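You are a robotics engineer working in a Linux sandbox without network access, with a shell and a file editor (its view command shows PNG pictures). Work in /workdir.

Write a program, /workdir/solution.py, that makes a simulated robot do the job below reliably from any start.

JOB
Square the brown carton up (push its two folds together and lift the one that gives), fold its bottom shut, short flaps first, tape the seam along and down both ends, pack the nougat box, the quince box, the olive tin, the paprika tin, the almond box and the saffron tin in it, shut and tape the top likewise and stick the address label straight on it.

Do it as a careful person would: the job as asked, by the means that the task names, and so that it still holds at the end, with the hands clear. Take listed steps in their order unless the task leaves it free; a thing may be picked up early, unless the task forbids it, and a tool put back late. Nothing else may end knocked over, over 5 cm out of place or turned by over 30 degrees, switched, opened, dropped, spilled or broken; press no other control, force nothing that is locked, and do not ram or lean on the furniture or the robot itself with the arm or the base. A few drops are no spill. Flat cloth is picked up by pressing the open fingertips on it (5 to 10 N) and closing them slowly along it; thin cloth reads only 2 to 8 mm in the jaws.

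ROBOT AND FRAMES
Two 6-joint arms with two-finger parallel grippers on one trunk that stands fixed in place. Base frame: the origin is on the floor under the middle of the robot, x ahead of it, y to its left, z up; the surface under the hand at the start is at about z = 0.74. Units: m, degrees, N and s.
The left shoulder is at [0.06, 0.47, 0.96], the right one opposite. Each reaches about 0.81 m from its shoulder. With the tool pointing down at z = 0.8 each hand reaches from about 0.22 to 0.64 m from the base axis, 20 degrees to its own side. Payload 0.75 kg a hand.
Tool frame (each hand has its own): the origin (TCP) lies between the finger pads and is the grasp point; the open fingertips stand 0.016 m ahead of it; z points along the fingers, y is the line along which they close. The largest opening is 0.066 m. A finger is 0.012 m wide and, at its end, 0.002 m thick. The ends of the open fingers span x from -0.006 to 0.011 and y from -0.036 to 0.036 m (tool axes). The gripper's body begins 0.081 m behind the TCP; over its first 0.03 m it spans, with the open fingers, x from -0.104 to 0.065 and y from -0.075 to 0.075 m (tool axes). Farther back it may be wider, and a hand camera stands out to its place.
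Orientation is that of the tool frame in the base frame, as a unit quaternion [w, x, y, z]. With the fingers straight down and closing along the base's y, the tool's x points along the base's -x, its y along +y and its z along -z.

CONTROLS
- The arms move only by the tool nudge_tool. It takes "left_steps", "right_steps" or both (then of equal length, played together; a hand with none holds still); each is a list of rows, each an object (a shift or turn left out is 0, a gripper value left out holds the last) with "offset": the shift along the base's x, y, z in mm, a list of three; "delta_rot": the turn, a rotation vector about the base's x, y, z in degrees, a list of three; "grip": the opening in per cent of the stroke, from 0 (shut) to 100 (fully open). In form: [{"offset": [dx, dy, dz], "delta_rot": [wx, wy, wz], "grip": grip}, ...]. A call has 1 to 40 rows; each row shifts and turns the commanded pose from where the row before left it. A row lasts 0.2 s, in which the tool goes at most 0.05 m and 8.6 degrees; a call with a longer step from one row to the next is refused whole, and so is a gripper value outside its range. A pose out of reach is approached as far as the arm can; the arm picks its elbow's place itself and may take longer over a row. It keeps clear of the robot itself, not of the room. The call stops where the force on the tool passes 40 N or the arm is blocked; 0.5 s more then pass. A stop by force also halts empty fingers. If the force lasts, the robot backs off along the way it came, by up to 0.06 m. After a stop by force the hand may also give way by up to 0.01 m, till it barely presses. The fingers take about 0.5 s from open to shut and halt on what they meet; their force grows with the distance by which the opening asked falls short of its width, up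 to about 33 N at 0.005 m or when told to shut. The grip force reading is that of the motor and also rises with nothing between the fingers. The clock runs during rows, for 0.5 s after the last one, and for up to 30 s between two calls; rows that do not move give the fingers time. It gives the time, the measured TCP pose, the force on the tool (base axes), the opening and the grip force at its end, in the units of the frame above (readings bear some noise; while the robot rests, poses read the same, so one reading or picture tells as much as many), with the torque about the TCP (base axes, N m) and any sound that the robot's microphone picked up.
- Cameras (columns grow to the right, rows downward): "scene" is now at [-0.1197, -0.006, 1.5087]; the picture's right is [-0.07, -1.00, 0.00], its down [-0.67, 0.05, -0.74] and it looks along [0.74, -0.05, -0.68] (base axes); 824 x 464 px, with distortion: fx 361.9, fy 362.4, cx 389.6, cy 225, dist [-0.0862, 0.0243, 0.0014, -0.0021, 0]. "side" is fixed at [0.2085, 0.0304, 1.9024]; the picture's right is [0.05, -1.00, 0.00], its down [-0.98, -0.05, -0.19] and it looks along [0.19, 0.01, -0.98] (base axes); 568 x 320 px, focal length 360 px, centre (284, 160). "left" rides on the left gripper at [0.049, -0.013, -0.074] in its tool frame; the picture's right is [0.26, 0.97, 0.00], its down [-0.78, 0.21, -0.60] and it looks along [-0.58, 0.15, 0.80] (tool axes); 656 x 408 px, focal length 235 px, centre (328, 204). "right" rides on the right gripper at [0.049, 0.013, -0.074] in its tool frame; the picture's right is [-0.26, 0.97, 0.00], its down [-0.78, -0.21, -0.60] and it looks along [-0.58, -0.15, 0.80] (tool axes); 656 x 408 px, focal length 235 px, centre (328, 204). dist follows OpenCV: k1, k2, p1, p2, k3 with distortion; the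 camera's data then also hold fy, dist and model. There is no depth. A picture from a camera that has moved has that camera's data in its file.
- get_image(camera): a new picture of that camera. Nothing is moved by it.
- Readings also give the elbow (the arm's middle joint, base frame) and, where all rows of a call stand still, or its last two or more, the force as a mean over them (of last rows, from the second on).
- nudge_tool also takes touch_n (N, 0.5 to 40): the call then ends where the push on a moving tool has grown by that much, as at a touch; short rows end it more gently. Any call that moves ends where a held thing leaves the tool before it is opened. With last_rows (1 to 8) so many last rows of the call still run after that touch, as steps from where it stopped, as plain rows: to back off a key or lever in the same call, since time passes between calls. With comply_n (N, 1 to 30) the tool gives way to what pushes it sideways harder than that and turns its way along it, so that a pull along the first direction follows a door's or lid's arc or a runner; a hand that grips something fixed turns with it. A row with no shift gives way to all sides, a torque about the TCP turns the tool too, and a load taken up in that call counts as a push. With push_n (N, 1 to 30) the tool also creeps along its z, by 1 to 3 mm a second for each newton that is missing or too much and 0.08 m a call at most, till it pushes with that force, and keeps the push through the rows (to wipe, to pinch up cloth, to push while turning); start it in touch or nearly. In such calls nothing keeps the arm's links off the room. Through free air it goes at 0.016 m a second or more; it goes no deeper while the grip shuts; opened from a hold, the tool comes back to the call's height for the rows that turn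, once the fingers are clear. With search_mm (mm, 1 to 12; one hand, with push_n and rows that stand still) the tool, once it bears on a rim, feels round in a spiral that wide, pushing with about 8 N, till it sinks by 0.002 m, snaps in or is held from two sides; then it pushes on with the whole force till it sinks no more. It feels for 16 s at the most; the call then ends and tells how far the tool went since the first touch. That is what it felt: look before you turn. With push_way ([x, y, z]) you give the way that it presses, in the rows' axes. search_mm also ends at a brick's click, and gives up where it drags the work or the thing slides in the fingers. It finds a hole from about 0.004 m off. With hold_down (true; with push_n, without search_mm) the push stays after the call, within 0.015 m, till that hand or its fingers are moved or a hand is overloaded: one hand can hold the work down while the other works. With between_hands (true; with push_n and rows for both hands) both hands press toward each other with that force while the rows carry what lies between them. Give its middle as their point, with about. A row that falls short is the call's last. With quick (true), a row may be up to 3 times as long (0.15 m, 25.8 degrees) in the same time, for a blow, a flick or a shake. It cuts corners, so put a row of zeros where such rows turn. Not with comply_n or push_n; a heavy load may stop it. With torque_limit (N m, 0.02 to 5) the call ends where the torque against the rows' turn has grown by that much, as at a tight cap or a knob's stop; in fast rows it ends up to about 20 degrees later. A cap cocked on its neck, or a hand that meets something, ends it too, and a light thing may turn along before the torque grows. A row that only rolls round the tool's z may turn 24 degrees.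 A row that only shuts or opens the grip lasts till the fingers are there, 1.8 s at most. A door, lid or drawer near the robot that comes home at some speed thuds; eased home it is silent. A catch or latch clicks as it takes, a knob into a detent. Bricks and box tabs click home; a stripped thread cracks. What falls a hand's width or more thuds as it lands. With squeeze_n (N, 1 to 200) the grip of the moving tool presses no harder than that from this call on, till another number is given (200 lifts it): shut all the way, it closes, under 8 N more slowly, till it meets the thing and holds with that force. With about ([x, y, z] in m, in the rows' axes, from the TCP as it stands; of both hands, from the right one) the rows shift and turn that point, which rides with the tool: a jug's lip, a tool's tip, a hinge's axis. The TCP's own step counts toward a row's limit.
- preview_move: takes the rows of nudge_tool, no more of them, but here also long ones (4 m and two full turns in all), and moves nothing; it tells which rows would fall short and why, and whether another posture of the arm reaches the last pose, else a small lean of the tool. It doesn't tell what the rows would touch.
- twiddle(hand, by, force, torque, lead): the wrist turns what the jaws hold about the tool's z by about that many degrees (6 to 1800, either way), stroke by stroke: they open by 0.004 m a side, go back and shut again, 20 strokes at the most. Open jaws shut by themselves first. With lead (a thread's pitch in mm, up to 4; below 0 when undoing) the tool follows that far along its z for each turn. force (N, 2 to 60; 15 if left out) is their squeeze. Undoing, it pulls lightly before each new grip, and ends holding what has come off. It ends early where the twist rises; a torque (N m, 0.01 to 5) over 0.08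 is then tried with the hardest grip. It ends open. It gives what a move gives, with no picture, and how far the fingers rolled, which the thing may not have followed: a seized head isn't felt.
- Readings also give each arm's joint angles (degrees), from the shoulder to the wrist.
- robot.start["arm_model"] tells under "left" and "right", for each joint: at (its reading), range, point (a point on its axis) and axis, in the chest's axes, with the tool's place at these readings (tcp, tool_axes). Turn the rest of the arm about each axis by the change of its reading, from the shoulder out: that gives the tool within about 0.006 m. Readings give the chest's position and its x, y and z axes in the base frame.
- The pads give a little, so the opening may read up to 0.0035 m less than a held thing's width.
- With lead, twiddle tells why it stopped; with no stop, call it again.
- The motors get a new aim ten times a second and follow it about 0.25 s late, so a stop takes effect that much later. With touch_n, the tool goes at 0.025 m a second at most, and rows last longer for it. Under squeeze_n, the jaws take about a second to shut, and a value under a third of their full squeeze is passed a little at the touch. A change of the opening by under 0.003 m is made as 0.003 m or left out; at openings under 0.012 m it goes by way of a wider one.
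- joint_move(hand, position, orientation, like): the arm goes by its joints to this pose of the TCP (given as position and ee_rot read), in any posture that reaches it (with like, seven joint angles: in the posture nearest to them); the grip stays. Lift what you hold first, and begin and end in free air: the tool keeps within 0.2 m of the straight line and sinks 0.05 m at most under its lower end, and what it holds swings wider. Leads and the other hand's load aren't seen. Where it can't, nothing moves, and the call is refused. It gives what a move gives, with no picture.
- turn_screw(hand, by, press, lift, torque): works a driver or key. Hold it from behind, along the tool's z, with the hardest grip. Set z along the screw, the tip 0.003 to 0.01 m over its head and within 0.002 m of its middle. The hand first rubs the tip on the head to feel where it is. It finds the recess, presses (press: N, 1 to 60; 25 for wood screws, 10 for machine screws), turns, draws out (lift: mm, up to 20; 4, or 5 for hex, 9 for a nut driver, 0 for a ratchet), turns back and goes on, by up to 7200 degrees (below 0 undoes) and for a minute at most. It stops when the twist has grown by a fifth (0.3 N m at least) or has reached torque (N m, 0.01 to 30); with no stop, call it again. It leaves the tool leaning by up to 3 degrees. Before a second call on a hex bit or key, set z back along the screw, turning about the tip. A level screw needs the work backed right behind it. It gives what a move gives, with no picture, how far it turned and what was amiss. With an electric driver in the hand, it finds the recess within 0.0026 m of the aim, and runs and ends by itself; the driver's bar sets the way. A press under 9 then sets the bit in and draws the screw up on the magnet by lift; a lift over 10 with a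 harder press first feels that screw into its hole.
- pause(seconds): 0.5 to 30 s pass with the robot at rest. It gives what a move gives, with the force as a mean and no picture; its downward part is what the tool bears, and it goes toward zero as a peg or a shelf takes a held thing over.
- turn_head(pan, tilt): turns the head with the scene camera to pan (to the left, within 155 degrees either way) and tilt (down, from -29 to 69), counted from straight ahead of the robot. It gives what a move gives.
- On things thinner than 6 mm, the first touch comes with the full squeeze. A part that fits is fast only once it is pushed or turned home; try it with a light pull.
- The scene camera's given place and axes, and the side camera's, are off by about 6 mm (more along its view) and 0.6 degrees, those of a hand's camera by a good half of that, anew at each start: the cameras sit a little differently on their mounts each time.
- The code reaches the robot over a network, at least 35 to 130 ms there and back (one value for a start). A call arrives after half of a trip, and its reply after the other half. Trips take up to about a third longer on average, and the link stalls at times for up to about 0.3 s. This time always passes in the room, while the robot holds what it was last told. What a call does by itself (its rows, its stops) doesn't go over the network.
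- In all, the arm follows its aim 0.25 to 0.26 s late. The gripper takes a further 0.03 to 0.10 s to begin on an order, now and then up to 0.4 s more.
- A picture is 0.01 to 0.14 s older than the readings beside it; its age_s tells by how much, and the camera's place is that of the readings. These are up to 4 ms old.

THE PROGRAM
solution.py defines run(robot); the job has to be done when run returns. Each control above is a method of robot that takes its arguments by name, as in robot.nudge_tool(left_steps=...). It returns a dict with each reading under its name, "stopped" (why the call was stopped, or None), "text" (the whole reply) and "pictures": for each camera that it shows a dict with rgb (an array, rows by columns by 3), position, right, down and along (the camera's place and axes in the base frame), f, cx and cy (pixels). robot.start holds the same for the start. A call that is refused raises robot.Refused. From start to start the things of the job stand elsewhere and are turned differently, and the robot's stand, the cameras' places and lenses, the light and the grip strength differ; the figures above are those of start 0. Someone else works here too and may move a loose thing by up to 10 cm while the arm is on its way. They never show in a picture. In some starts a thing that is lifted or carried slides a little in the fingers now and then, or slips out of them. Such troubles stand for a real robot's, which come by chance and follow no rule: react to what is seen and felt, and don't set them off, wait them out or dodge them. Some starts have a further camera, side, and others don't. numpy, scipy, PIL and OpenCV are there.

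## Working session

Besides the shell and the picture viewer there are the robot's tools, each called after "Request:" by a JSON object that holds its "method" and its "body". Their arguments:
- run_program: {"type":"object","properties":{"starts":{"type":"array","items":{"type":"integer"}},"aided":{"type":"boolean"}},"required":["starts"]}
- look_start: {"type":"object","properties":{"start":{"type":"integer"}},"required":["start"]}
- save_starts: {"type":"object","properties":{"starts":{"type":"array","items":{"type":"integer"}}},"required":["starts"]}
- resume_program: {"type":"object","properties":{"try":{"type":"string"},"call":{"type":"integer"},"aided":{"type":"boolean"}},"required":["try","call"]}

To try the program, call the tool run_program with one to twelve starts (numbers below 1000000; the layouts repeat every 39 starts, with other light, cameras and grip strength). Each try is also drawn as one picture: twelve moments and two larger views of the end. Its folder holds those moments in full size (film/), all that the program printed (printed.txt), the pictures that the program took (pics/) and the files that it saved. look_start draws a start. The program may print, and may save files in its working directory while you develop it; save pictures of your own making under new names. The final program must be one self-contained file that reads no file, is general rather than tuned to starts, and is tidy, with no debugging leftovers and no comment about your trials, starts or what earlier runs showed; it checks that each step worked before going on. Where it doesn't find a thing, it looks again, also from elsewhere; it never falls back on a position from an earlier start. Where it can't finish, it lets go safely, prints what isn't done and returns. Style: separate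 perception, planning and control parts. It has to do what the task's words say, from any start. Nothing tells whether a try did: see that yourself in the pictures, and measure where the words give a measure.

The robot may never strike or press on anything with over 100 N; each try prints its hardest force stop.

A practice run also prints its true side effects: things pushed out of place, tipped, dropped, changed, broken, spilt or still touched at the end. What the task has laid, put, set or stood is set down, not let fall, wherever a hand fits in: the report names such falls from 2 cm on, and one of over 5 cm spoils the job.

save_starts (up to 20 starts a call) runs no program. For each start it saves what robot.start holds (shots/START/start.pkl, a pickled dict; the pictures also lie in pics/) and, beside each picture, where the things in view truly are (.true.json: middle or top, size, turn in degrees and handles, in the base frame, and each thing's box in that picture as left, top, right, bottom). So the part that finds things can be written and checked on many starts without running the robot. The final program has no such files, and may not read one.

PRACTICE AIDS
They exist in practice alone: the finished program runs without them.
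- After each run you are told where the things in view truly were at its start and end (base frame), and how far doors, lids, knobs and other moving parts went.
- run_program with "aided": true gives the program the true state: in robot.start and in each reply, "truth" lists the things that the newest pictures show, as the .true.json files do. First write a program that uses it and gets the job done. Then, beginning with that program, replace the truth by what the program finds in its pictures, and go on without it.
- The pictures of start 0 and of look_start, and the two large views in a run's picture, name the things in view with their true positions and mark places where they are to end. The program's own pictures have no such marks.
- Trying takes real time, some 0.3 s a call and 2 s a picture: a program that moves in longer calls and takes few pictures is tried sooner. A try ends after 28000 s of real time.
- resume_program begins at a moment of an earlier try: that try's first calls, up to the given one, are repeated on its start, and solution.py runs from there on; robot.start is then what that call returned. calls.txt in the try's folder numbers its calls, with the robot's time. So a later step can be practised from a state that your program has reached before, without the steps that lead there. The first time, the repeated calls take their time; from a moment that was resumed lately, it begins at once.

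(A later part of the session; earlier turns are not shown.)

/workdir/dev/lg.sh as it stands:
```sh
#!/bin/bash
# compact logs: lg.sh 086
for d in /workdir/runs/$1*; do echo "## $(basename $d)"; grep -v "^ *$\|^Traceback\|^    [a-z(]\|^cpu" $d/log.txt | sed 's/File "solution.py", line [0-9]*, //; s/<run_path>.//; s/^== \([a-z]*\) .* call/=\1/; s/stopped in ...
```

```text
truly, parts that move: brown carton back bottom flap turns from 90 (shut) to 0 (open) degrees: 0 at the start, -10.1 to 90.5 on the way, 90 at the end; brown carton back wall turns from 90 (shut) to 0 (open) degrees: 178 at the start, 45 to 178 on the way, 90.1 at the end; brown carton front bottom flap turns from 90 (shut) to 0 (open) degrees: 0 at the start, -0.9 to 90.5 on the way, 90 at the end; brown carton left bottom flap turns from 90 (shut) to 0 (open) degrees: 0 at the start, 0 to 142.9 on the way, 89.7 at the end; brown carton back top flap turns from 90 (shut) to 0 (open) degrees: 0 at the start, -123.2 to 90.6 on the way, 90.5 at the end; brown carton left wall turns from 90 (shut) to 0 (open) degrees: 2 at the start, 2 to 135 on the way, 89.9 at the end; brown carton left top flap turns from 90 (shut) to 0 (open) degrees: 0 at the start, -0.3 to 138.9 on the way, 92.8 at the end; brown carton front top flap turns from 90 (shut) to 0 (open) degrees: 0 at the start, -127.2 to 90.6 on the way, 90.5 at the end

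start 134: the program ran to its end; ended at 426 s after 214 calls; force stops 0; side effects: none; picture: runs/107_start134/film.png
truly, at the start (base frame, m): brown carton middle [0.406, 0.068, 0.742], turned -90.0 degrees; nougat box middle [0.415, 0.449, 0.762], turned 79.0 degrees; brown carton inside top [0.363, 0.068, 0.813], turned -90.0 degrees; quince box middle [0.484, 0.383, 0.767], turned 79.0 degrees; olive tin middle [0.503, 0.485, 0.765], turned 79.0 degrees; paprika tin middle [0.56, 0.358, 0.77], turned 79.0 degrees; almond box middle [0.582, 0.469, 0.768], turned 79.0 degrees; saffron tin middle [0.634, 0.401, 0.762], turned 79.0 degrees; address label middle [0.437, -0.415, 0.815], turned -90.0 degrees; brown carton back bottom flap middle [0.322, -0.072, 0.751], turned to 0.0 degrees (shut 90.0, open 0.0); brown carton back wall middle [0.405, -0.072, 0.751], turned to 178.0 degrees (shut 90.0, open 0.0); brown carton front bottom flap middle [0.322, 0.068, 0.742], turned to 0.0 degrees (shut 90.0, open 0.0); brown carton left bottom flap middle [0.326, 0.103, 0.748], turned to 0.0 degrees (shut 90.0, open 0.0); goods board middle [0.513, 0.43, 0.745], turned 79.0 degrees; brown carton left wall middle [0.406, 0.103, 0.748], turned to 2.0 degrees (shut 90.0, open 0.0); brown carton back top flap middle [0.489, -0.072, 0.751], turned to 0.0 degrees (shut 90.0, open 0.0)
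truly, at the end (base frame, m): nougat box middle [0.415, 0.449, 0.762], turned 79.0 degrees; brown carton inside top [0.33, 0.082, 0.813], turned -85.0 degrees; quince box middle [0.484, 0.383, 0.767], turned 79.0 degrees; olive tin middle [0.503, 0.485, 0.765], turned 79.0 degrees; paprika tin middle [0.56, 0.358, 0.77], turned 79.0 degrees; almond box middle [0.582, 0.469, 0.768], turned 79.0 degrees; saffron tin middle [0.634, 0.401, 0.762], turned 79.0 degrees; address label middle [0.437, -0.415, 0.815], turned -90.0 degrees; label feeder middle [0.475, -0.415, 0.777], turned -90.0 degrees; goods board middle [0.513, 0.43, 0.745], turned 79.0 degrees; green tape gun middle [0.424, -0.265, 0.769], turned 0.0 degrees
truly, parts that move: brown carton back bottom flap turns from 90 (shut) to 0 (open) degrees: 0 at the start, 0 to 0 on the way, 0 at the end; brown carton back wall turns from 90 (shut) to 0 (open) degrees: 178 at the start, 178 to 178 on the way, 178 at the end; brown carton front bottom flap turns from 90 (shut) to 0 (open) degrees: 0 at the start, 0 to 0 on the way, 0 at the end; brown carton left bottom flap turns from 90 (shut) to 0 (open) degrees: 0 at the start, 0 to 0 on the way, 0 at the end; brown carton left wall turns from 90 (shut) to 0 (open) degrees: 2 at the start, 2 to 2 on the way, 2 at the end; brown carton back top flap turns from 90 (shut) to 0 (open) degrees: 0 at the start, 0 to 0 on the way, 0 at the end; brown carton front top flap turns from 90 (shut) to 0 (open) degrees: 0 at the start, 0 to 0 on the way, 0 at the end; brown carton left top flap turns from 90 (shut) to 0 (open) degrees: 0 at the start, 0 to 0 on the way, 0 at the end

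start 135: the program ran to its end; ended at 407 s after 203 calls; force stops 0; side effects: none; picture: runs/107_start135/film.png
truly, at the start (base frame, m): brown carton middle [0.469, -0.025, 0.742], turned -111.0 degrees; nougat box middle [0.538, 0.22, 0.762], turned 164.0 degrees; brown carton inside top [0.43, -0.01, 0.813], turned -111.0 degrees; quince box middle [0.61, 0.283, 0.767], turned 164.0 degrees; olive tin middle [0.51, 0.311, 0.765], turned 164.0 degrees; paprika tin middle [0.641, 0.357, 0.77], turned 164.0 degrees; almond box middle [0.531, 0.388, 0.768], turned 164.0 degrees; saffron tin middle [0.604, 0.434, 0.762], turned 164.0 degrees; address label middle [0.479, -0.486, 0.815], turned -103.0 degrees; goods board middle [0.565, 0.316, 0.745], turned 164.0 degrees; brown carton back bottom flap middle [0.341, -0.126, 0.751], turned to 0.0 degrees (shut 90.0, open 0.0); brown carton front bottom flap middle [0.391, 0.005, 0.742], turned to 0.0 degrees (shut 90.0, open 0.0); brown carton left bottom flap middle [0.407, 0.036, 0.748], turned to 0.0 degrees (shut 90.0, open 0.0); brown carton back wall middle [0.419, -0.156, 0.751], turned to 178.0 degrees (shut 90.0, open 0.0); brown carton left wall middle [0.482, 0.007, 0.748], turned to 2.0 degrees (shut 90.0, open 0.0); brown carton back top flap middle [0.497, -0.186, 0.751], turned to 0.0 degrees (shut 90.0, open 0.0)
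truly, at the end (base frame, m): nougat box middle [0.538, 0.22, 0.762], turned 164.0 degrees; brown carton inside top [0.327, -0.033, 0.813], turned -86.0 degrees; quince box middle [0.61, 0.283, 0.767], turned 164.0 degrees; olive tin middle [0.51, 0.311, 0.765], turned 164.0 degrees; paprika tin middle [0.641, 0.357, 0.77], turned 164.0 degrees; almond box middle [0.531, 0.388, 0.768], turned 164.0 degrees; saffron tin middle [0.604, 0.434, 0.762], turned 164.0 degrees; address label middle [0.479, -0.486, 0.815], turned -103.0 degrees; label feeder middle [0.516, -0.495, 0.777], turned -103.0 degrees; brown carton right bottom flap middle [0.301, -0.21, 0.744], turned to 0.0 degrees (shut 90.0, open 0.0); brown carton right wall middle [0.38, -0.205, 0.744], turned to 2.0 degrees (shut 90.0, open 0.0); green tape gun middle [0.548, -0.302, 0.769], turned 8.0 degrees; goods board middle [0.565, 0.316, 0.745], turned 164.0 degrees; brown carton back bottom flap middle [0.294, -0.175, 0.751], turned to 0.0 degrees (shut 90.0, open 0.0); brown carton back wall middle [0.378, -0.169, 0.751], turned to 178.0 degrees (shut 90.0, open 0.0)
truly, parts that move: brown carton back bottom flap turns from 90 (shut) to 0 (open) degrees: 0 at the start, 0 to 0 on the way, 0 at the end; brown carton front bottom flap turns from 90 (shut) to 0 (open) degrees: 0 at the start, 0 to 0.1 on the way, 0.1 at the end; brown carton left bottom flap turns from 90 (shut) to 0 (open) degrees: 0 at the start, 0 to 0 on the way, 0 at the end; brown carton back wall turns from 90 (shut) to 0 (open) degrees: 178 at the start, 178 to 178 on the way, 178 at the end; brown carton left wall turns from 90 (shut) to 0 (open) degrees: 2 at the start, 2 to 2 on the way, 2 at the end; brown carton back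 top flap turns from 90 (shut) to 0 (open) degrees: 0 at the start, 0 to 0 on the way, 0 at the end; brown carton front top flap turns from 90 (shut) to 0 (open) degrees: 0 at the start, 0 to 0 on the way, 0 at the end; brown carton left top flap turns from 90 (shut) to 0 (open) degrees: 0 at the start, 0 to 0 on the way, 0 at the end

start 136: the program ran to its end; ended at 427 s after 216 calls; force stops 0; side effects: none; picture: runs/107_start136/film.png
truly, at the start (base frame, m): brown carton middle [0.456, 0.077, 0.742], turned -95.0 degrees; nougat box middle [0.66, 0.345, 0.762], turned -144.0 degrees; brown carton inside top [0.414, 0.08, 0.813], turned -95.0 degrees; quince box middle [0.655, 0.44, 0.767], turned -144.0 degrees; olive tin middle [0.571, 0.379, 0.765], turned -144.0 degrees; paprika tin middle [0.616, 0.511, 0.77], turned -144.0 degrees; almond box middle [0.524, 0.444, 0.768], turned -144.0 degrees; saffron tin middle [0.532, 0.529, 0.762], turned -144.0 degrees; address label middle [0.514, -0.416, 0.815], turned -103.0 degrees; brown carton back bottom flap middle [0.361, -0.056, 0.751], turned to 0.0 degrees (shut 90.0, open 0.0); brown carton front bottom flap middle [0.372, 0.084, 0.742], turned to 0.0 degrees (shut 90.0, open 0.0); brown carton back wall middle [0.444, -0.063, 0.751], turned to 178.0 degrees (shut 90.0, open 0.0); brown carton left bottom flap middle [0.379, 0.118, 0.748], turned to 0.0 degrees (shut 90.0, open 0.0); brown carton left wall middle [0.459, 0.112, 0.748], turned to 2.0 degrees (shut 90.0, open 0.0); goods board middle [0.601, 0.426, 0.745], turned -144.0 degrees; brown carton back top flap middle [0.528, -0.07, 0.751], turned to 0.0 degrees (shut 90.0, open 0.0)
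truly, at the end (base frame, m): nougat box middle [0.66, 0.345, 0.762], turned -144.0 degrees; brown carton inside top [0.336, 0.029, 0.813], turned -95.0 degrees; quince box middle [0.655, 0.44, 0.767], turned -144.0 degrees; olive tin middle [0.571, 0.379, 0.765], turned -144.0 degrees; paprika tin middle [0.616, 0.511, 0.77], turned -144.0 degrees; almond box middle [0.524, 0.444, 0.768], turned -144.0 degrees; saffron tin middle [0.532, 0.529, 0.762], turned -144.0 degrees; address label middle [0.514, -0.416, 0.815], turned -103.0 degrees; label feeder middle [0.551, -0.425, 0.777], turned -103.0 degrees; green tape gun middle [0.492, -0.26, 0.769], turned 0.0 degrees; goods board middle [0.601, 0.426, 0.745], turned -144.0 degrees
truly, parts that move: brown carton back bottom flap turns from 90 (shut) to 0 (open) degrees: 0 at the start, 0 to 0 on the way, 0 at the end; brown carton front bottom flap turns from 90 (shut) to 0 (open) degrees: 0 at the start, 0 to 0 on the way, 0 at the end; brown carton back wall turns from 90 (shut) to 0 (open) degrees: 178 at the start, 178 to 178 on the way, 178 at the end; brown carton left bottom flap turns from 90 (shut) to 0 (open) degrees: 0 at the start, 0 to 0 on the way, 0 at the end; brown carton left wall turns from 90 (shut) to 0 (open) degrees: 2 at the start, 2 to 2 on the way, 2 at the end; brown carton back top flap turns from 90 (shut) to 0 (open) degrees: 0 at the start, 0 to 0 on the way, -0 at the end; brown carton front top flap turns from 90 (shut) to 0 (open) degrees: 0 at the start, 0 to 0 on the way, 0 at the end; brown carton left top flap turns from 90 (shut) to 0 (open) degrees: 0 at the start, 0 to 0 on the way, 0 at the end

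start 137: the program ran to its end; ended at 1073 s after 527 calls; force stops 0; side effects: none; picture: runs/107_start137/film.png
truly, at the start (base frame, m): brown carton middle [0.4, 0.159, 0.742], turned -77.0 degrees; nougat box middle [0.425, 0.405, 0.762], turned 97.0 degrees; brown carton inside top [0.359, 0.149, 0.813], turned -77.0 degrees; quince box middle [0.511, 0.363, 0.767], turned 97.0 degrees; olive tin middle [0.498, 0.466, 0.765], turned 97.0 degrees; paprika tin middle [0.591, 0.363, 0.77], turned 97.0 degrees; almond box middle [0.577, 0.476, 0.768], turned 97.0 degrees; saffron tin middle [0.648, 0.427, 0.762], turned 97.0 degrees; address label middle [0.421, -0.458, 0.815], turned -69.0 degrees; brown carton back bottom flap middle [0.35, 0.004, 0.751], turned to 0.0 degrees (shut 90.0, open 0.0); brown carton front bottom flap middle [0.319, 0.14, 0.742], turned to 0.0 degrees (shut 90.0, open 0.0); brown carton back wall middle [0.432, 0.023, 0.751], turned to 178.0 degrees (shut 90.0, open 0.0); brown carton left bottom flap middle [0.314, 0.175, 0.748], turned to 0.0 degrees (shut 90.0, open 0.0); brown carton left wall middle [0.392, 0.193, 0.748], turned to 2.0 degrees (shut 90.0, open 0.0); brown carton back top flap middle [0.514, 0.042, 0.751], turned to 0.0 degrees (shut 90.0, open 0.0); brown carton front top flap middle [0.482, 0.178, 0.742], turned to 0.0 degrees (shut 90.0, open 0.0)
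truly, at the end (base frame, m): brown carton middle [0.328, 0.032, 0.79], turned 33.0 degrees; nougat box middle [0.416, 0.0, 0.759], turned 122.0 degrees; quince box middle [0.387, -0.053, 0.76], turned 108.0 degrees; olive tin middle [0.303, -0.043, 0.762], turned -56.0 degrees; paprika tin middle [0.347, 0.005, 0.763], turned 123.0 degrees; almond box middle [0.381, -0.052, 0.795], turned -58.0 degrees; saffron tin middle [0.346, 0.0, 0.795], turned 125.0 degrees; address label middle [0.389, -0.055, 0.841], turned -58.0 degrees; label feeder middle [0.458, -0.445, 0.777], turned -69.0 degrees; goods board middle [0.525, 0.417, 0.745], turned 97.0 degrees; green tape gun middle [0.449, -0.283, 0.769], turned -4.0 degrees
truly, parts that move: brown carton back bottom flap turns from 90 (shut) to 0 (open) degrees: 0 at the start, -9.6 to 90.4 on the way, 90 at the end; brown carton front bottom flap turns from 90 (shut) to 0 (open) degrees: 0 at the start, -1.9 to 90.4 on the way, 90 at the end; brown carton back wall turns from 90 (shut) to 0 (open) degrees: 178 at the start, 45 to 178 on the way, 90.7 at the end; brown carton left bottom flap turns from 90 (shut) to 0 (open) degrees: 0 at the start, 0 to 142.1 on the way, 89.7 at the end; brown carton left wall turns from 90 (shut) to 0 (open) degrees: 2 at the start, 2 to 135 on the way, 89.3 at the end; brown carton back top flap turns from 90 (shut) to 0 (open) degrees: 0 at the start, -128.4 to 90.6 on the way, 90.4 at the end; brown carton front top flap turns from 90 (shut) to 0 (open) degrees: 0 at the start, -119.5 to 90.5 on the way, 90.4 at the end; brown carton left top flap turns from 90 (shut) to 0 (open) degrees: 0 at the start, -2.9 to 139.1 on the way, 91.2 at the end
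solution.py:2914: UserWarning: Optimal rotation is not uniquely or poorly defined for the given sets of vectors.
  A=np.array([P[n] for n in ns]); B=np.array([T[n]['centre'] for n in ns]); R=Rotation.align_vectors(B-B.mean(0),A-A.mean(0))[0].as_matrix(); K=Pose(B.mean(0)-R@A.mean(0),R)

start 152: the program ran to its end; ended at 479 s after 240 calls; force stops 0; side effects: none; picture: runs/107_start152/film.png
truly, at the start (base frame, m): brown carton middle [0.365, 0.212, 0.742], turned -77.0 degrees; nougat box middle [0.397, 0.609, 0.762], turned 4.0 degrees; brown carton inside top [0.324, 0.202, 0.813], turned -77.0 degrees; quince box middle [0.351, 0.526, 0.767], turned 4.0 degrees; olive tin middle [0.455, 0.533, 0.765], turned 4.0 degrees; paprika tin middle [0.346, 0.446, 0.77], turned 4.0 degrees; almond box middle [0.46, 0.453, 0.768], turned 4.0 degrees; saffron tin middle [0.407, 0.385, 0.762], turned 4.0 degrees; address label middle [0.431, -0.337, 0.815], turned -123.0 degrees; brown carton back bottom flap middle [0.316, 0.056, 0.751], turned to 0.0 degrees (shut 90.0, open 0.0); brown carton back wall middle [0.397, 0.076, 0.751], turned to 178.0 degrees (shut 90.0, open 0.0); brown carton front bottom flap middle [0.283, 0.192, 0.742], turned to 0.0 degrees (shut 90.0, open 0.0); brown carton left bottom flap middle [0.279, 0.227, 0.748], turned to 0.0 degrees (shut 90.0, open 0.0); brown carton back top flap middle [0.479, 0.095, 0.751], turned to 0.0 degrees (shut 90.0, open 0.0); green tape gun middle [0.426, -0.142, 0.769], turned -13.0 degrees; brown carton left wall middle [0.357, 0.246, 0.748], turned to 2.0 degrees (shut 90.0, open 0.0)
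truly, at the end (base frame, m): brown carton middle [0.325, 0.029, 0.859], turned -82.0 degrees; nougat box middle [0.397, 0.609, 0.762], turned 4.0 degrees; brown carton inside top [0.396, 0.039, 0.901], turned -82.0 degrees; quince box middle [0.351, 0.526, 0.767], turned 4.0 degrees; olive tin middle [0.455, 0.533, 0.765], turned 4.0 degrees; paprika tin middle [0.346, 0.446, 0.77], turned 4.0 degrees; almond box middle [0.46, 0.453, 0.768], turned 4.0 degrees; saffron tin middle [0.407, 0.385, 0.762], turned 4.0 degrees; address label middle [0.431, -0.337, 0.815], turned -123.0 degrees; goods board middle [0.404, 0.51, 0.745], turned 4.0 degrees; label feeder middle [0.463, -0.358, 0.777], turned -123.0 degrees; brown carton left bottom flap middle [0.381, 0.143, 0.939], turned to 0.0 degrees (shut 90.0, open 0.0); brown carton left wall middle [0.381, 0.143, 0.859], turned to 88.6 degrees (shut 90.0, open 0.0); brown carton left top flap middle [0.381, 0.143, 0.779], turned to 0.0 degrees (shut 90.0, open 0.0); brown carton right bottom flap middle [0.411, -0.069, 0.939], turned to -0.4 degrees (shut 90.0, open 0.0); green tape gun middle [0.426, -0.176, 0.769], turned 10.0 degrees
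truly, parts that move: brown carton back bottom flap turns from 90 (shut) to 0 (open) degrees: 0 at the start, -9.4 to 0.9 on the way, 0.9 at the end; brown carton back wall turns from 90 (shut) to 0 (open) degrees: 178 at the start, 45 to 178 on the way, 91.4 at the end; brown carton front bottom flap turns from 90 (shut) to 0 (open) degrees: 0 at the start, 0 to 0.4 on the way, 0.4 at the end; brown carton left bottom flap turns from 90 (shut) to 0 (open) degrees: 0 at the start, 0 to 0 on the way, 0 at the end; brown carton back top flap turns from 90 (shut) to 0 (open) degrees: 0 at the start, 0 to 0.1 on the way, 0.1 at the end; brown carton left wall turns from 90 (shut) to 0 (open) degrees: 2 at the start, 2 to 135 on the way, 88.6 at the end; brown carton left top flap turns from 90 (shut) to 0 (open) degrees: 0 at the start, 0 to 0 on the way, 0 at the end; brown carton front top flap turns from 90 (shut) to 0 (open) degrees: 0 at the start, 0 to 1.4 on the way, 1.2 at the end
```

```bash
cd /workdir && dev/lg.sh 107 150 | grep -v "^flat" | sed 's/=finding.*=squaring/=sq/'
```

```text
## 107_start130
=finding 0 t0 
=squaring 45 t92 
  lying 75 ly [421, -74] y-80 c92.0  d [0, -1] -0.2 0.7
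=standing 75 t160 =folding 84 t181 =taping 126 t276 
   far 9:4.7 w22.3
  taped True lid 0.24 near 0.05 far 0.30
=turning 193 t377 =packing 224 t458 =folding 346 t661 =taping 406 t828 
   far 9:4.3 w22.3
  taped True lid 0.24 near 0.10 far 0.27
=sticking 472 t929 == end call 513 t1001 
## 107_start132
=finding 0 t0 
=squaring 67 t131 
  lay_ready 74 ly [400, 104] y-94 c2.0  d [0, -1] 0.5 0.8
  POP False ly [382, 109] y-100 c1.1  -> ly [374, 86] y-101 c2.0  -188/5 184/6; -168/6 172/14; -159/8 163/26; -149/7 143/103; -167/5 181/14;
  lying 97 ly [374, 84] y-100 c2.0  d [0, -1] 0.1 -0.4
  POP False ly [384, 108] y-98 c1.0  -> ly [376, 87] y-100 c2.0  -187/5 186/7; -167/6 169/17; -161/6 163/29; -149/9 142/103; -172/5 183/15;
  lying 119 ly [376, 86] y-100 c2.0  d [0, -1] 0.5 -0.4
  POP False ly [384, 108] y-98 c1.1  -> ly [378, 85] y-100 c2.0  -188/5 183/6; -185/5 166/15; -160/5 162/26; -149/8 142/105; -167/5 180/14;
  lying 143 ly [377, 83] y-99 c2.0  d [0, -1] 0.1 -0.5
  POP False ly [384, 108] y-98 c1.1  -> ly [377, 85] y-100 c2.0  -186/5 184/6; -165/6 168/19; -160/7 164/30; -149/8 143/103; -173/5 184/16;
  lying 167 ly [376, 85] y-99 c2.0  d [0, -1] 0.6 -0.5
  POP False ly [384, 109] y-99 c1.0  -> ly [375, 86] y-100 c2.0  -188/4 190/6; -186/5 168/15; -178/5 163/27; -148/8 144/101; -168/5 180/14;
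  lying 190 ly [375, 82] y-100 c2.0  d [1, -1] 0.6 -0.5
  POP False ly [386, 109] y-98 c1.1  -> ly [378, 86] y-100 c2.0  -186/4 184/6; -181/5 167/17; -177/5 162/28; -148/9 142/102; -168/5 183/14;
  lying 214 ly [378, 86] y-99 c2.0  d [0, -1] 0.2 -0.5
  POP False ly [385, 108] y-98 c0.9  -> ly [372, 86] y-100 c2.0  -188/5 185/6; -185/5 168/13; -162/5 164/24; -150/7 143/104; -166/5 181/14;
  lying 237 ly [371, 82] y-98 c2.0  d [0, -1] 0.3 -0.4
  in run
  in square_up
Failure: the carton does not stay square

## 107_start133
=finding 0 t0 
=squaring 64 t124 
  lying 94 ly [385, 77] y-99 c91.1  d [0, 1] -0.1 -0.0
=standing 94 t193 
  which 103 on [404, 10] y-95 c78.2 [-1, -1, 0, -1] d [-2, 0] -1.2 2.0
=folding 103 t214 =taping 178 t385 
   far 9:4.7 w22.1
  taped True lid 0.29 near 0.26 far 0.24
=turning 246 t493 
  bring_to 258 ? on [413, -1] y33 c90.8 [90, 89, 90, 89]
=packing 277 t576 
  paprika tin 345 !!VISION [7, 5, 0] -7 tilt 0
  dropped 349 paprika tin True [50, 36, 40] [413, 370, 770] true ([410, 369, 770], 0)
=folding 401 t806 
  which 416 ? up [410, -5] y34 c89.8 [83, -73, 83, -65]
  fold_short_flaps 417 ? up [410, -5] y34 c89.9 [83, -72, 83, -66]
  raise_long_flaps 429 ? up [408, -6] y36 c90.6 [83, 6, 83, 10]
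  bring_to 441 ? up [383, -31] y28 c91.0 [83, 6, 83, 10]
=taping 457 t953 
   far 9:4.7 w22.2
  tape 515 ? up [384, -32] y28 c91.4 [90, 89, 90, 89]
  taped True lid 0.29 near 0.12 far 0.18
=sticking 519 t1062 == end call 549 t1125 
## 107_start134
=finding 0 t0 
=squaring 46 t96 
  POP False ly [390, 35] y-88 c1.8  -> ly [384, 18] y-88 c2.0  -185/5 188/6; -180/6 164/13; -166/6 157/24; -152/10 138/103; -171/5 181/14;
  lying 70 ? ly [384, 15] y-87 c1.7 
  POP False ly [385, 36] y-88 c1.7  -> ly [381, 17] y-87 c2.0  -187/5 185/6; -181/5 165/15; -163/6 159/26; -151/9 139/104; -172/6 186/13;
  lying 94 ? ly [381, 17] y-87 c1.7 
  POP False ly [386, 37] y-89 c1.6  -> ly [379, 20] y-88 c2.0  -187/5 188/6; -183/5 165/11; -166/5 159/22; -151/11 138/104; -174/6 180/14;
  lying 116 ? ly [378, 16] y-87 c1.8 
  POP False ly [384, 38] y-89 c1.6  -> ly [382, 19] y-89 c2.0  -189/5 189/6; -184/6 164/17; -178/5 159/28; -153/9 141/105; -173/5 185/16;
  lying 140 ? ly [382, 19] y-89 c1.7 
  POP False ly [384, 37] y-90 c1.5  -> ly [380, 19] y-89 c2.0  -188/5 184/6; -184/6 166/16; -177/5 159/27; -151/10 140/104; -174/5 185/15;
  lying 162 ? ly [381, 19] y-89 c1.6 
  POP False ly [387, 40] y-89 c1.7  -> ly [384, 21] y-89 c2.0  -188/5 188/6; -182/5 165/18; -176/5 160/28; -152/9 140/106; -173/5 185/15;
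  lying 186 ? ly [384, 20] y-89 c1.8 
  POP False ly [383, 38] y-88 c1.5  -> ly [379, 20] y-87 c2.0  -187/5 186/5; -183/5 164/12; -166/5 159/22; -151/10 139/104; -174/4 180/14;
  lying 210 ? ly [378, 14] y-86 c1.7 
  in run
  in square_up
Failure: the carton does not stay square

## 107_start135
=finding 0 t0 
=squaring 46 t98 
  POP False ly [425, -50] y-98 c1.2  -> ly [416, -77] y-97 c2.0  -188/4 187/5; -186/4 168/10; -175/4 162/21; -147/8 140/105; -171/4 183/14;
  lying 70 ? ly [415, -82] y-95 c1.7 
  POP False ly [428, -52] y-99 c1.3  -> ly [415, -84] y-98 c2.0  -187/4 188/6; -184/4 168/16; -181/4 163/28; -155/5 159/40; -145/9 143/105; -165/4 186
  lying 94 ? ly [415, -84] y-98 c1.7 
  POP False ly [425, -53] y-99 c1.3  -> ly [407, -82] y-100 c2.0  -186/4 187/6; -180/4 166/13; -162/5 161/22; -144/7 140/105; -173/5 180/15;
  lying 118 ly [406, -93] y-98 c2.0  d [-1, 0] 0.1 -0.1
  POP False ly [405, -50] y-98 c1.9  -> ly [396, -75] y-97 c2.0  -188/4 189/6; -180/4 167/17; -172/4 163/28; -148/8 141/103; -176/4 184/16;
  lying 142 ? ly [396, -77] y-97 c1.6 
  POP False ly [395, -77] y-97 c1.6  -> ly [385, -100] y-95 c2.0  -190/4 187/5; -178/5 167/11; -157/5 164/22; -147/9 142/103; -174/8 181/14;
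  lying 159 ly [383, -106] y-93 c2.0  d [1, 0] 0.2 -1.2
  POP False ly [384, -47] y-90 c1.0  -> ly [378, -63] y-89 c2.0  -186/5 185/6; -180/4 166/12; -162/6 161/22; -150/11 139/102; -174/6 186/12;
  lying 183 ? ly [377, -64] y-89 c2.1 
  POP False ly [377, -64] y-89 c1.9  -> ly [373, -84] y-87 c2.0  -189/4 185/5; -184/4 167/9; -165/5 162/19; -151/9 138/103; -172/8 177/14;
  lying 199 ly [375, -97] y-86 c2.0  d [0, 0] -0.0 -0.3
  in run
  in square_up
Failure: the carton does not stay square

## 107_start136
=finding 0 t0 
=squaring 46 t99 
  POP False ly [425, 8] y-99 c1.5  -> ly [412, -16] y-100 c2.0  -186/5 184/6; -183/5 165/13; -159/6 161/24; -146/10 141/101; -170/6 180/14;
  lying 70 ? ly [409, -17] y-98 c1.8 
  POP False ly [406, -4] y-99 c1.5  -> ly [396, -31] y-99 c2.0  -189/5 185/5; -185/6 168/15; -175/6 162/26; -147/10 143/102; -171/5 184/13;
  lying 92 ? ly [395, -31] y-99 c1.8 
  POP False ly [406, 0] y-98 c1.5  -> ly [396, -26] y-98 c2.0  -188/5 190/5; -182/5 168/11; -156/5 163/21; -147/10 143/103; -174/5 179/14;
  lying 115 ? ly [392, -31] y-96 c1.7 
  POP False ly [385, -9] y-98 c1.7  -> ly [379, -33] y-98 c2.0  -188/5 187/6; -183/5 168/18; -177/5 164/27; -148/10 142/103; -173/6 184/15;
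  lying 139 ? ly [379, -33] y-97 c1.9 
  POP False ly [383, -13] y-98 c1.8  -> ly [376, -37] y-97 c2.0  -187/5 186/6; -185/5 168/14; -176/5 163/24; -148/9 141/104; -170/5 181/14;
  lying 163 ? ly [375, -39] y-96 c1.8 
  POP False ly [386, -9] y-98 c1.7  -> ly [379, -35] y-98 c2.0  -187/5 189/6; -183/5 167/16; -175/6 162/26; -149/9 141/104; -174/5 183/14;
  lying 187 ? ly [378, -36] y-98 c1.9 
  POP False ly [385, -12] y-98 c1.7  -> ly [376, -38] y-97 c2.0  -187/5 187/6; -182/6 168/12; -179/5 164/22; -157/6 161/35; -148/10 141/104; -172/5 17
  lying 212 ? ly [374, -45] y-95 c1.9 
  in run
  in square_up
Failure: the carton does not stay square

## 107_start137
=finding 0 t0 
=squaring 45 t102 
  lying 75 ly [416, 54] y-80 c92.0  d [-1, -1] 0.0 0.9
=standing 75 t172 =folding 84 t193 =taping 140 t319 
   far 9:3.4 13:4.1 w21.8
  taped True lid 0.26 near 0.06 far 0.45
=turning 208 t426 =packing 239 t508 
  quince box 279 !!VISION [4, 3, 0] -7 tilt 0
  dropped 283 quince box True [66, 46, 34] [494, 382, 767] true ([494, 382, 767], 0)
=folding 370 t751 
  raise_long_flaps 398 ? up [381, -11] y33 c91.8 [84, 5, 83, 10]
  bring_to 414 ? up [367, -30] y33 c91.8 [84, 5, 83, 9]
=taping 427 t901 
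   far 9:5.3 w21.8
  tape 487 ? up [370, -30] y33 c90.7 [90, 89, 90, 90]
  taped True lid 0.22 near 0.05 far 0.29
=sticking 491 t1005 == end call 527 t1073 
## 107_start152
=finding 0 t0 
=squaring 75 t143 
  POP False ly [386, 111] y-97 c1.8  -> ly [382, 89] y-99 c2.0  -187/5 180/9; -166/7 167/17; -161/8 161/29; -150/8 143/103; -172/5 184/16;
  lying 106 ly [382, 88] y-98 c2.0  d [1, 0] -0.1 -0.3
  POP False ly [386, 109] y-99 c1.4  -> ly [378, 87] y-100 c2.0  -186/5 185/7; -165/6 166/18; -159/7 161/29; -149/8 143/103; -171/6 183/15;
  lying 128 ly [378, 86] y-99 c2.0  d [0, 0] -0.3 -0.1
  lying 158 ly [387, 111] y-99 c92.0  d [0, 0] 0.2 -0.3
=standing 158 t316 =folding 167 t337 
  in fold_short_flaps
  in true_up
                           both((False, True)))
  in line_up
  in approach
Failure: the right hand has no room to work

## 107_start158
=finding 0 t0 
=squaring 71 t158 
  POP False ly [402, -40] y-87 c1.5  -> ly [401, -53] y-87 c2.0  -186/14 181/7; -173/15 171/12; -165/11 158/23; -147/14 136/103; -162/11 185/13;
  lying 95 ? ly [401, -54] y-85 c1.7 
  POP False ly [406, -40] y-88 c1.7  -> ly [403, -53] y-88 c2.0  -186/14 187/5; -174/15 167/13; -169/15 158/24; -147/14 136/103; -167/8 183/13;
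  lying 119 ? ly [403, -52] y-87 c1.7 
  POP False ly [404, -40] y-89 c1.8  -> ly [404, -28] y-89 c2.1  ODD -186/14 189/5; -176/15 167/9; -166/12 167/18; -159/16 154/101; -170/13 184/9;
  lying 143 ? ly [403, -34] y-89 c1.9 
  POP False ly [403, -34] y-89 c1.8  -> ly [402, -46] y-89 c2.0  -186/14 189/5; -176/15 166/15; -170/15 159/26; -149/14 137/104; -165/11 183/16;
  lying 160 ? ly [401, -47] y-89 c2.0 
  POP False ly [401, -47] y-89 c1.9  -> ly [404, -36] y-89 c2.1  ODD -182/15 187/5; -170/10 171/10; -168/10 170/17; -169/10 170/30; -165/11 168/43; -1
  lying 181 ? ly [400, -39] y-89 c1.8 
  POP False ly [400, -39] y-89 c1.7  -> ly [395, -54] y-90 c2.0  -187/14 187/5; -175/15 168/12; -161/11 160/26; -148/13 137/108; -167/8 184/13;
  lying 198 ? ly [395, -55] y-89 c1.5 
  POP False ly [403, -40] y-89 c1.8  -> ly [409, -26] y-87 c2.1  ODD -187/14 188/5; -172/14 165/9; -169/12 166/17; -168/11 165/30; -168/11 164/41; -16
  lying 227 ? ly [403, -31] y-89 c1.8 
  in run
  in square_up
Failure: the carton does not stay square

## 107_start161
=finding 0 t0 
=squaring 47 t101 
  POP False ly [405, -35] y-109 c1.5  -> ly [394, -67] y-106 c2.0  -187/5 187/6; -185/6 171/14; -181/6 166/25; -142/8 144/104; -167/6 180/15;
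  lying 71 ? ly [391, -69] y-105 c1.9 
  POP False ly [404, -33] y-107 c1.5  -> ly [388, -61] y-108 c2.0  -188/5 189/7; -184/6 169/15; -172/6 165/27; -143/8 144/103; -173/6 182/15;
  lying 94 ? ly [388, -62] y-108 c1.8 
  lying 125 ly [404, -28] y-106 c90.6  d [0, 1] -0.4 -0.3
=standing 125 t271 =folding 134 t291 
  !168 t375 send  20 (right hand): the arm was blocked (hand on something outs  [-0.4, -0.2, 2.6] [-0.8, -2.2, -1.5]
  which 172 on [365, -76] y37 c87.2 [87, 0, 78, 0] !!VISION on [363, -75] y36 c87.4 [87, 35, 82, 1]
  shut_long_flaps 173 on [365, -76] y37 c87.2 [87, 35, 78, 0] !!VISION on [363, -75] y36 c87.9 [87, 14, 81, 1]
  span_long_flaps 242 on [307, 6] y56 c87.2 [89, 63, 92, -5] !!VISION on [348, -28] y48 c90.7 [90, 90, 90, 90]
  which 246 on [306, 6] y56 c87.2 [89, 0, 87, 0] !!VISION on [305, 7] y56 c88.0 [87, 35, 87, -2]
  in bring_to
  in shift
  in line_up
  in approach
Failure: the left hand has no room to work

## 107_start170
=finding 0 t0 
=squaring 47 t95 
  POP False ly [426, 0] y-99 c1.6  -> ly [418, -26] y-101 c2.0  -187/5 190/7; -181/5 168/16; -170/5 163/25; -146/9 143/102; -168/5 182/15;
  lying 71 ? ly [417, -28] y-100 c2.0 
  POP False ly [417, -28] y-100 c1.8  -> ly [408, -55] y-100 c2.0  -188/5 187/6; -180/5 167/17; -170/5 162/27; -146/9 139/105; -169/5 182/14;
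  lying 88 ? ly [406, -56] y-100 c2.1 
  POP False ly [407, -56] y-100 c1.8  -> ly [398, -81] y-98 c2.0  -187/4 188/6; -182/5 168/11; -158/4 164/21; -147/10 141/103; -170/5 179/15;
  lying 105 ly [395, -89] y-97 c2.0  d [-1, 0] -0.2 0.1
  POP False ly [404, -52] y-99 c1.8  -> ly [396, -77] y-99 c2.0  -187/4 186/6; -179/5 169/18; -165/5 165/27; -146/10 143/102; -173/6 185/16;
  lying 129 ? ly [395, -78] y-99 c2.3 
  POP False ly [403, -51] y-100 c1.7  -> ly [395, -74] y-98 c2.0  -185/5 188/6; -178/5 170/13; -157/5 164/24; -147/10 142/103; -174/4 182/14;
  lying 153 ? ly [394, -77] y-98 c2.0 
  POP False ly [405, -53] y-99 c1.9  -> ly [398, -75] y-99 c2.0  -186/5 188/7; -178/5 168/16; -154/5 164/26; -147/10 142/103; -174/6 183/14;
  lying 175 ? ly [397, -76] y-98 c2.2 
  POP False ly [404, -52] y-99 c1.8  -> ly [395, -77] y-98 c2.0  -185/5 185/6; -180/5 169/12; -154/5 164/21; -146/10 142/104; -174/5 179/15;
  lying 197 ? ly [392, -84] y-97 c1.9 
  in run
  in square_up
Failure: the carton does not stay square

## 107_start237
=finding 0 t0 
=squaring 47 t108 
  POP False ly [421, -7] y-93 c2.1  -> ly [413, -35] y-92 c2.0  -188/6 189/5; -184/7 167/11; -160/6 160/22; -147/10 139/102; -173/7 179/13;
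  lying 70 ? ly [412, -42] y-90 c2.3 
  POP False ly [423, -10] y-88 c2.3  -> ly [422, -27] y-89 c2.0  -188/6 188/5; -181/7 163/15; -163/7 157/25; -148/13 138/103; -173/8 184/14;
  lying 94 ? ly [422, -29] y-88 c2.3 
  lying 124 ly [423, -66] y-93 c43.9  ODD !!VISION ly [420, -60] y-88 c92.1 
=standing 124 t270 =folding 133 t292 =taping 285 t612 
   far 9:1.6 14:2.4 15:3.0 w21.8
  taped False lid 0.31 near 0.07 far 0.00
  tape 358 on [348, -57] y32 c87.9 [90, 89, 90, 90] !!VISION on [345, -58] y31 c89.3 [90, 67, 90, 62]
  line_up 361 on [348, -58] y32 c87.9 [90, 90, 90, 90] !!VISION on [345, -58] y31 c89.5 [90, 67, 90, 62]
   far 9:2.6 14:4.3 w22.0
  taped True lid 0.30 near 0.11 far 0.26
=turning 439 t851 =packing 465 t929 
  nougat box 488 !!VISION [3, 11, 0] 0 tilt 0
  dropped 492 nougat box True [100, 42, 24] [578, 390, 762] true ([579, 390, 762], 0)
=folding 585 t1157 
  raise_long_flaps 613 up [384, -40] y34 c92.2 [84, 7, 84, 8] d [-2, -1] -0.3 0.4
  which 634 up [384, -47] y35 c91.3 [83, 0, 87, 41] !!VISION up [383, -48] y34 c92.1 [83, 36, 82, 38]
=taping 652 t1321 
   far 9:4.2 w21.8
  taped True lid 0.32 near 0.12 far 0.17
=sticking 713 t1421 == end call 748 t1482 
```

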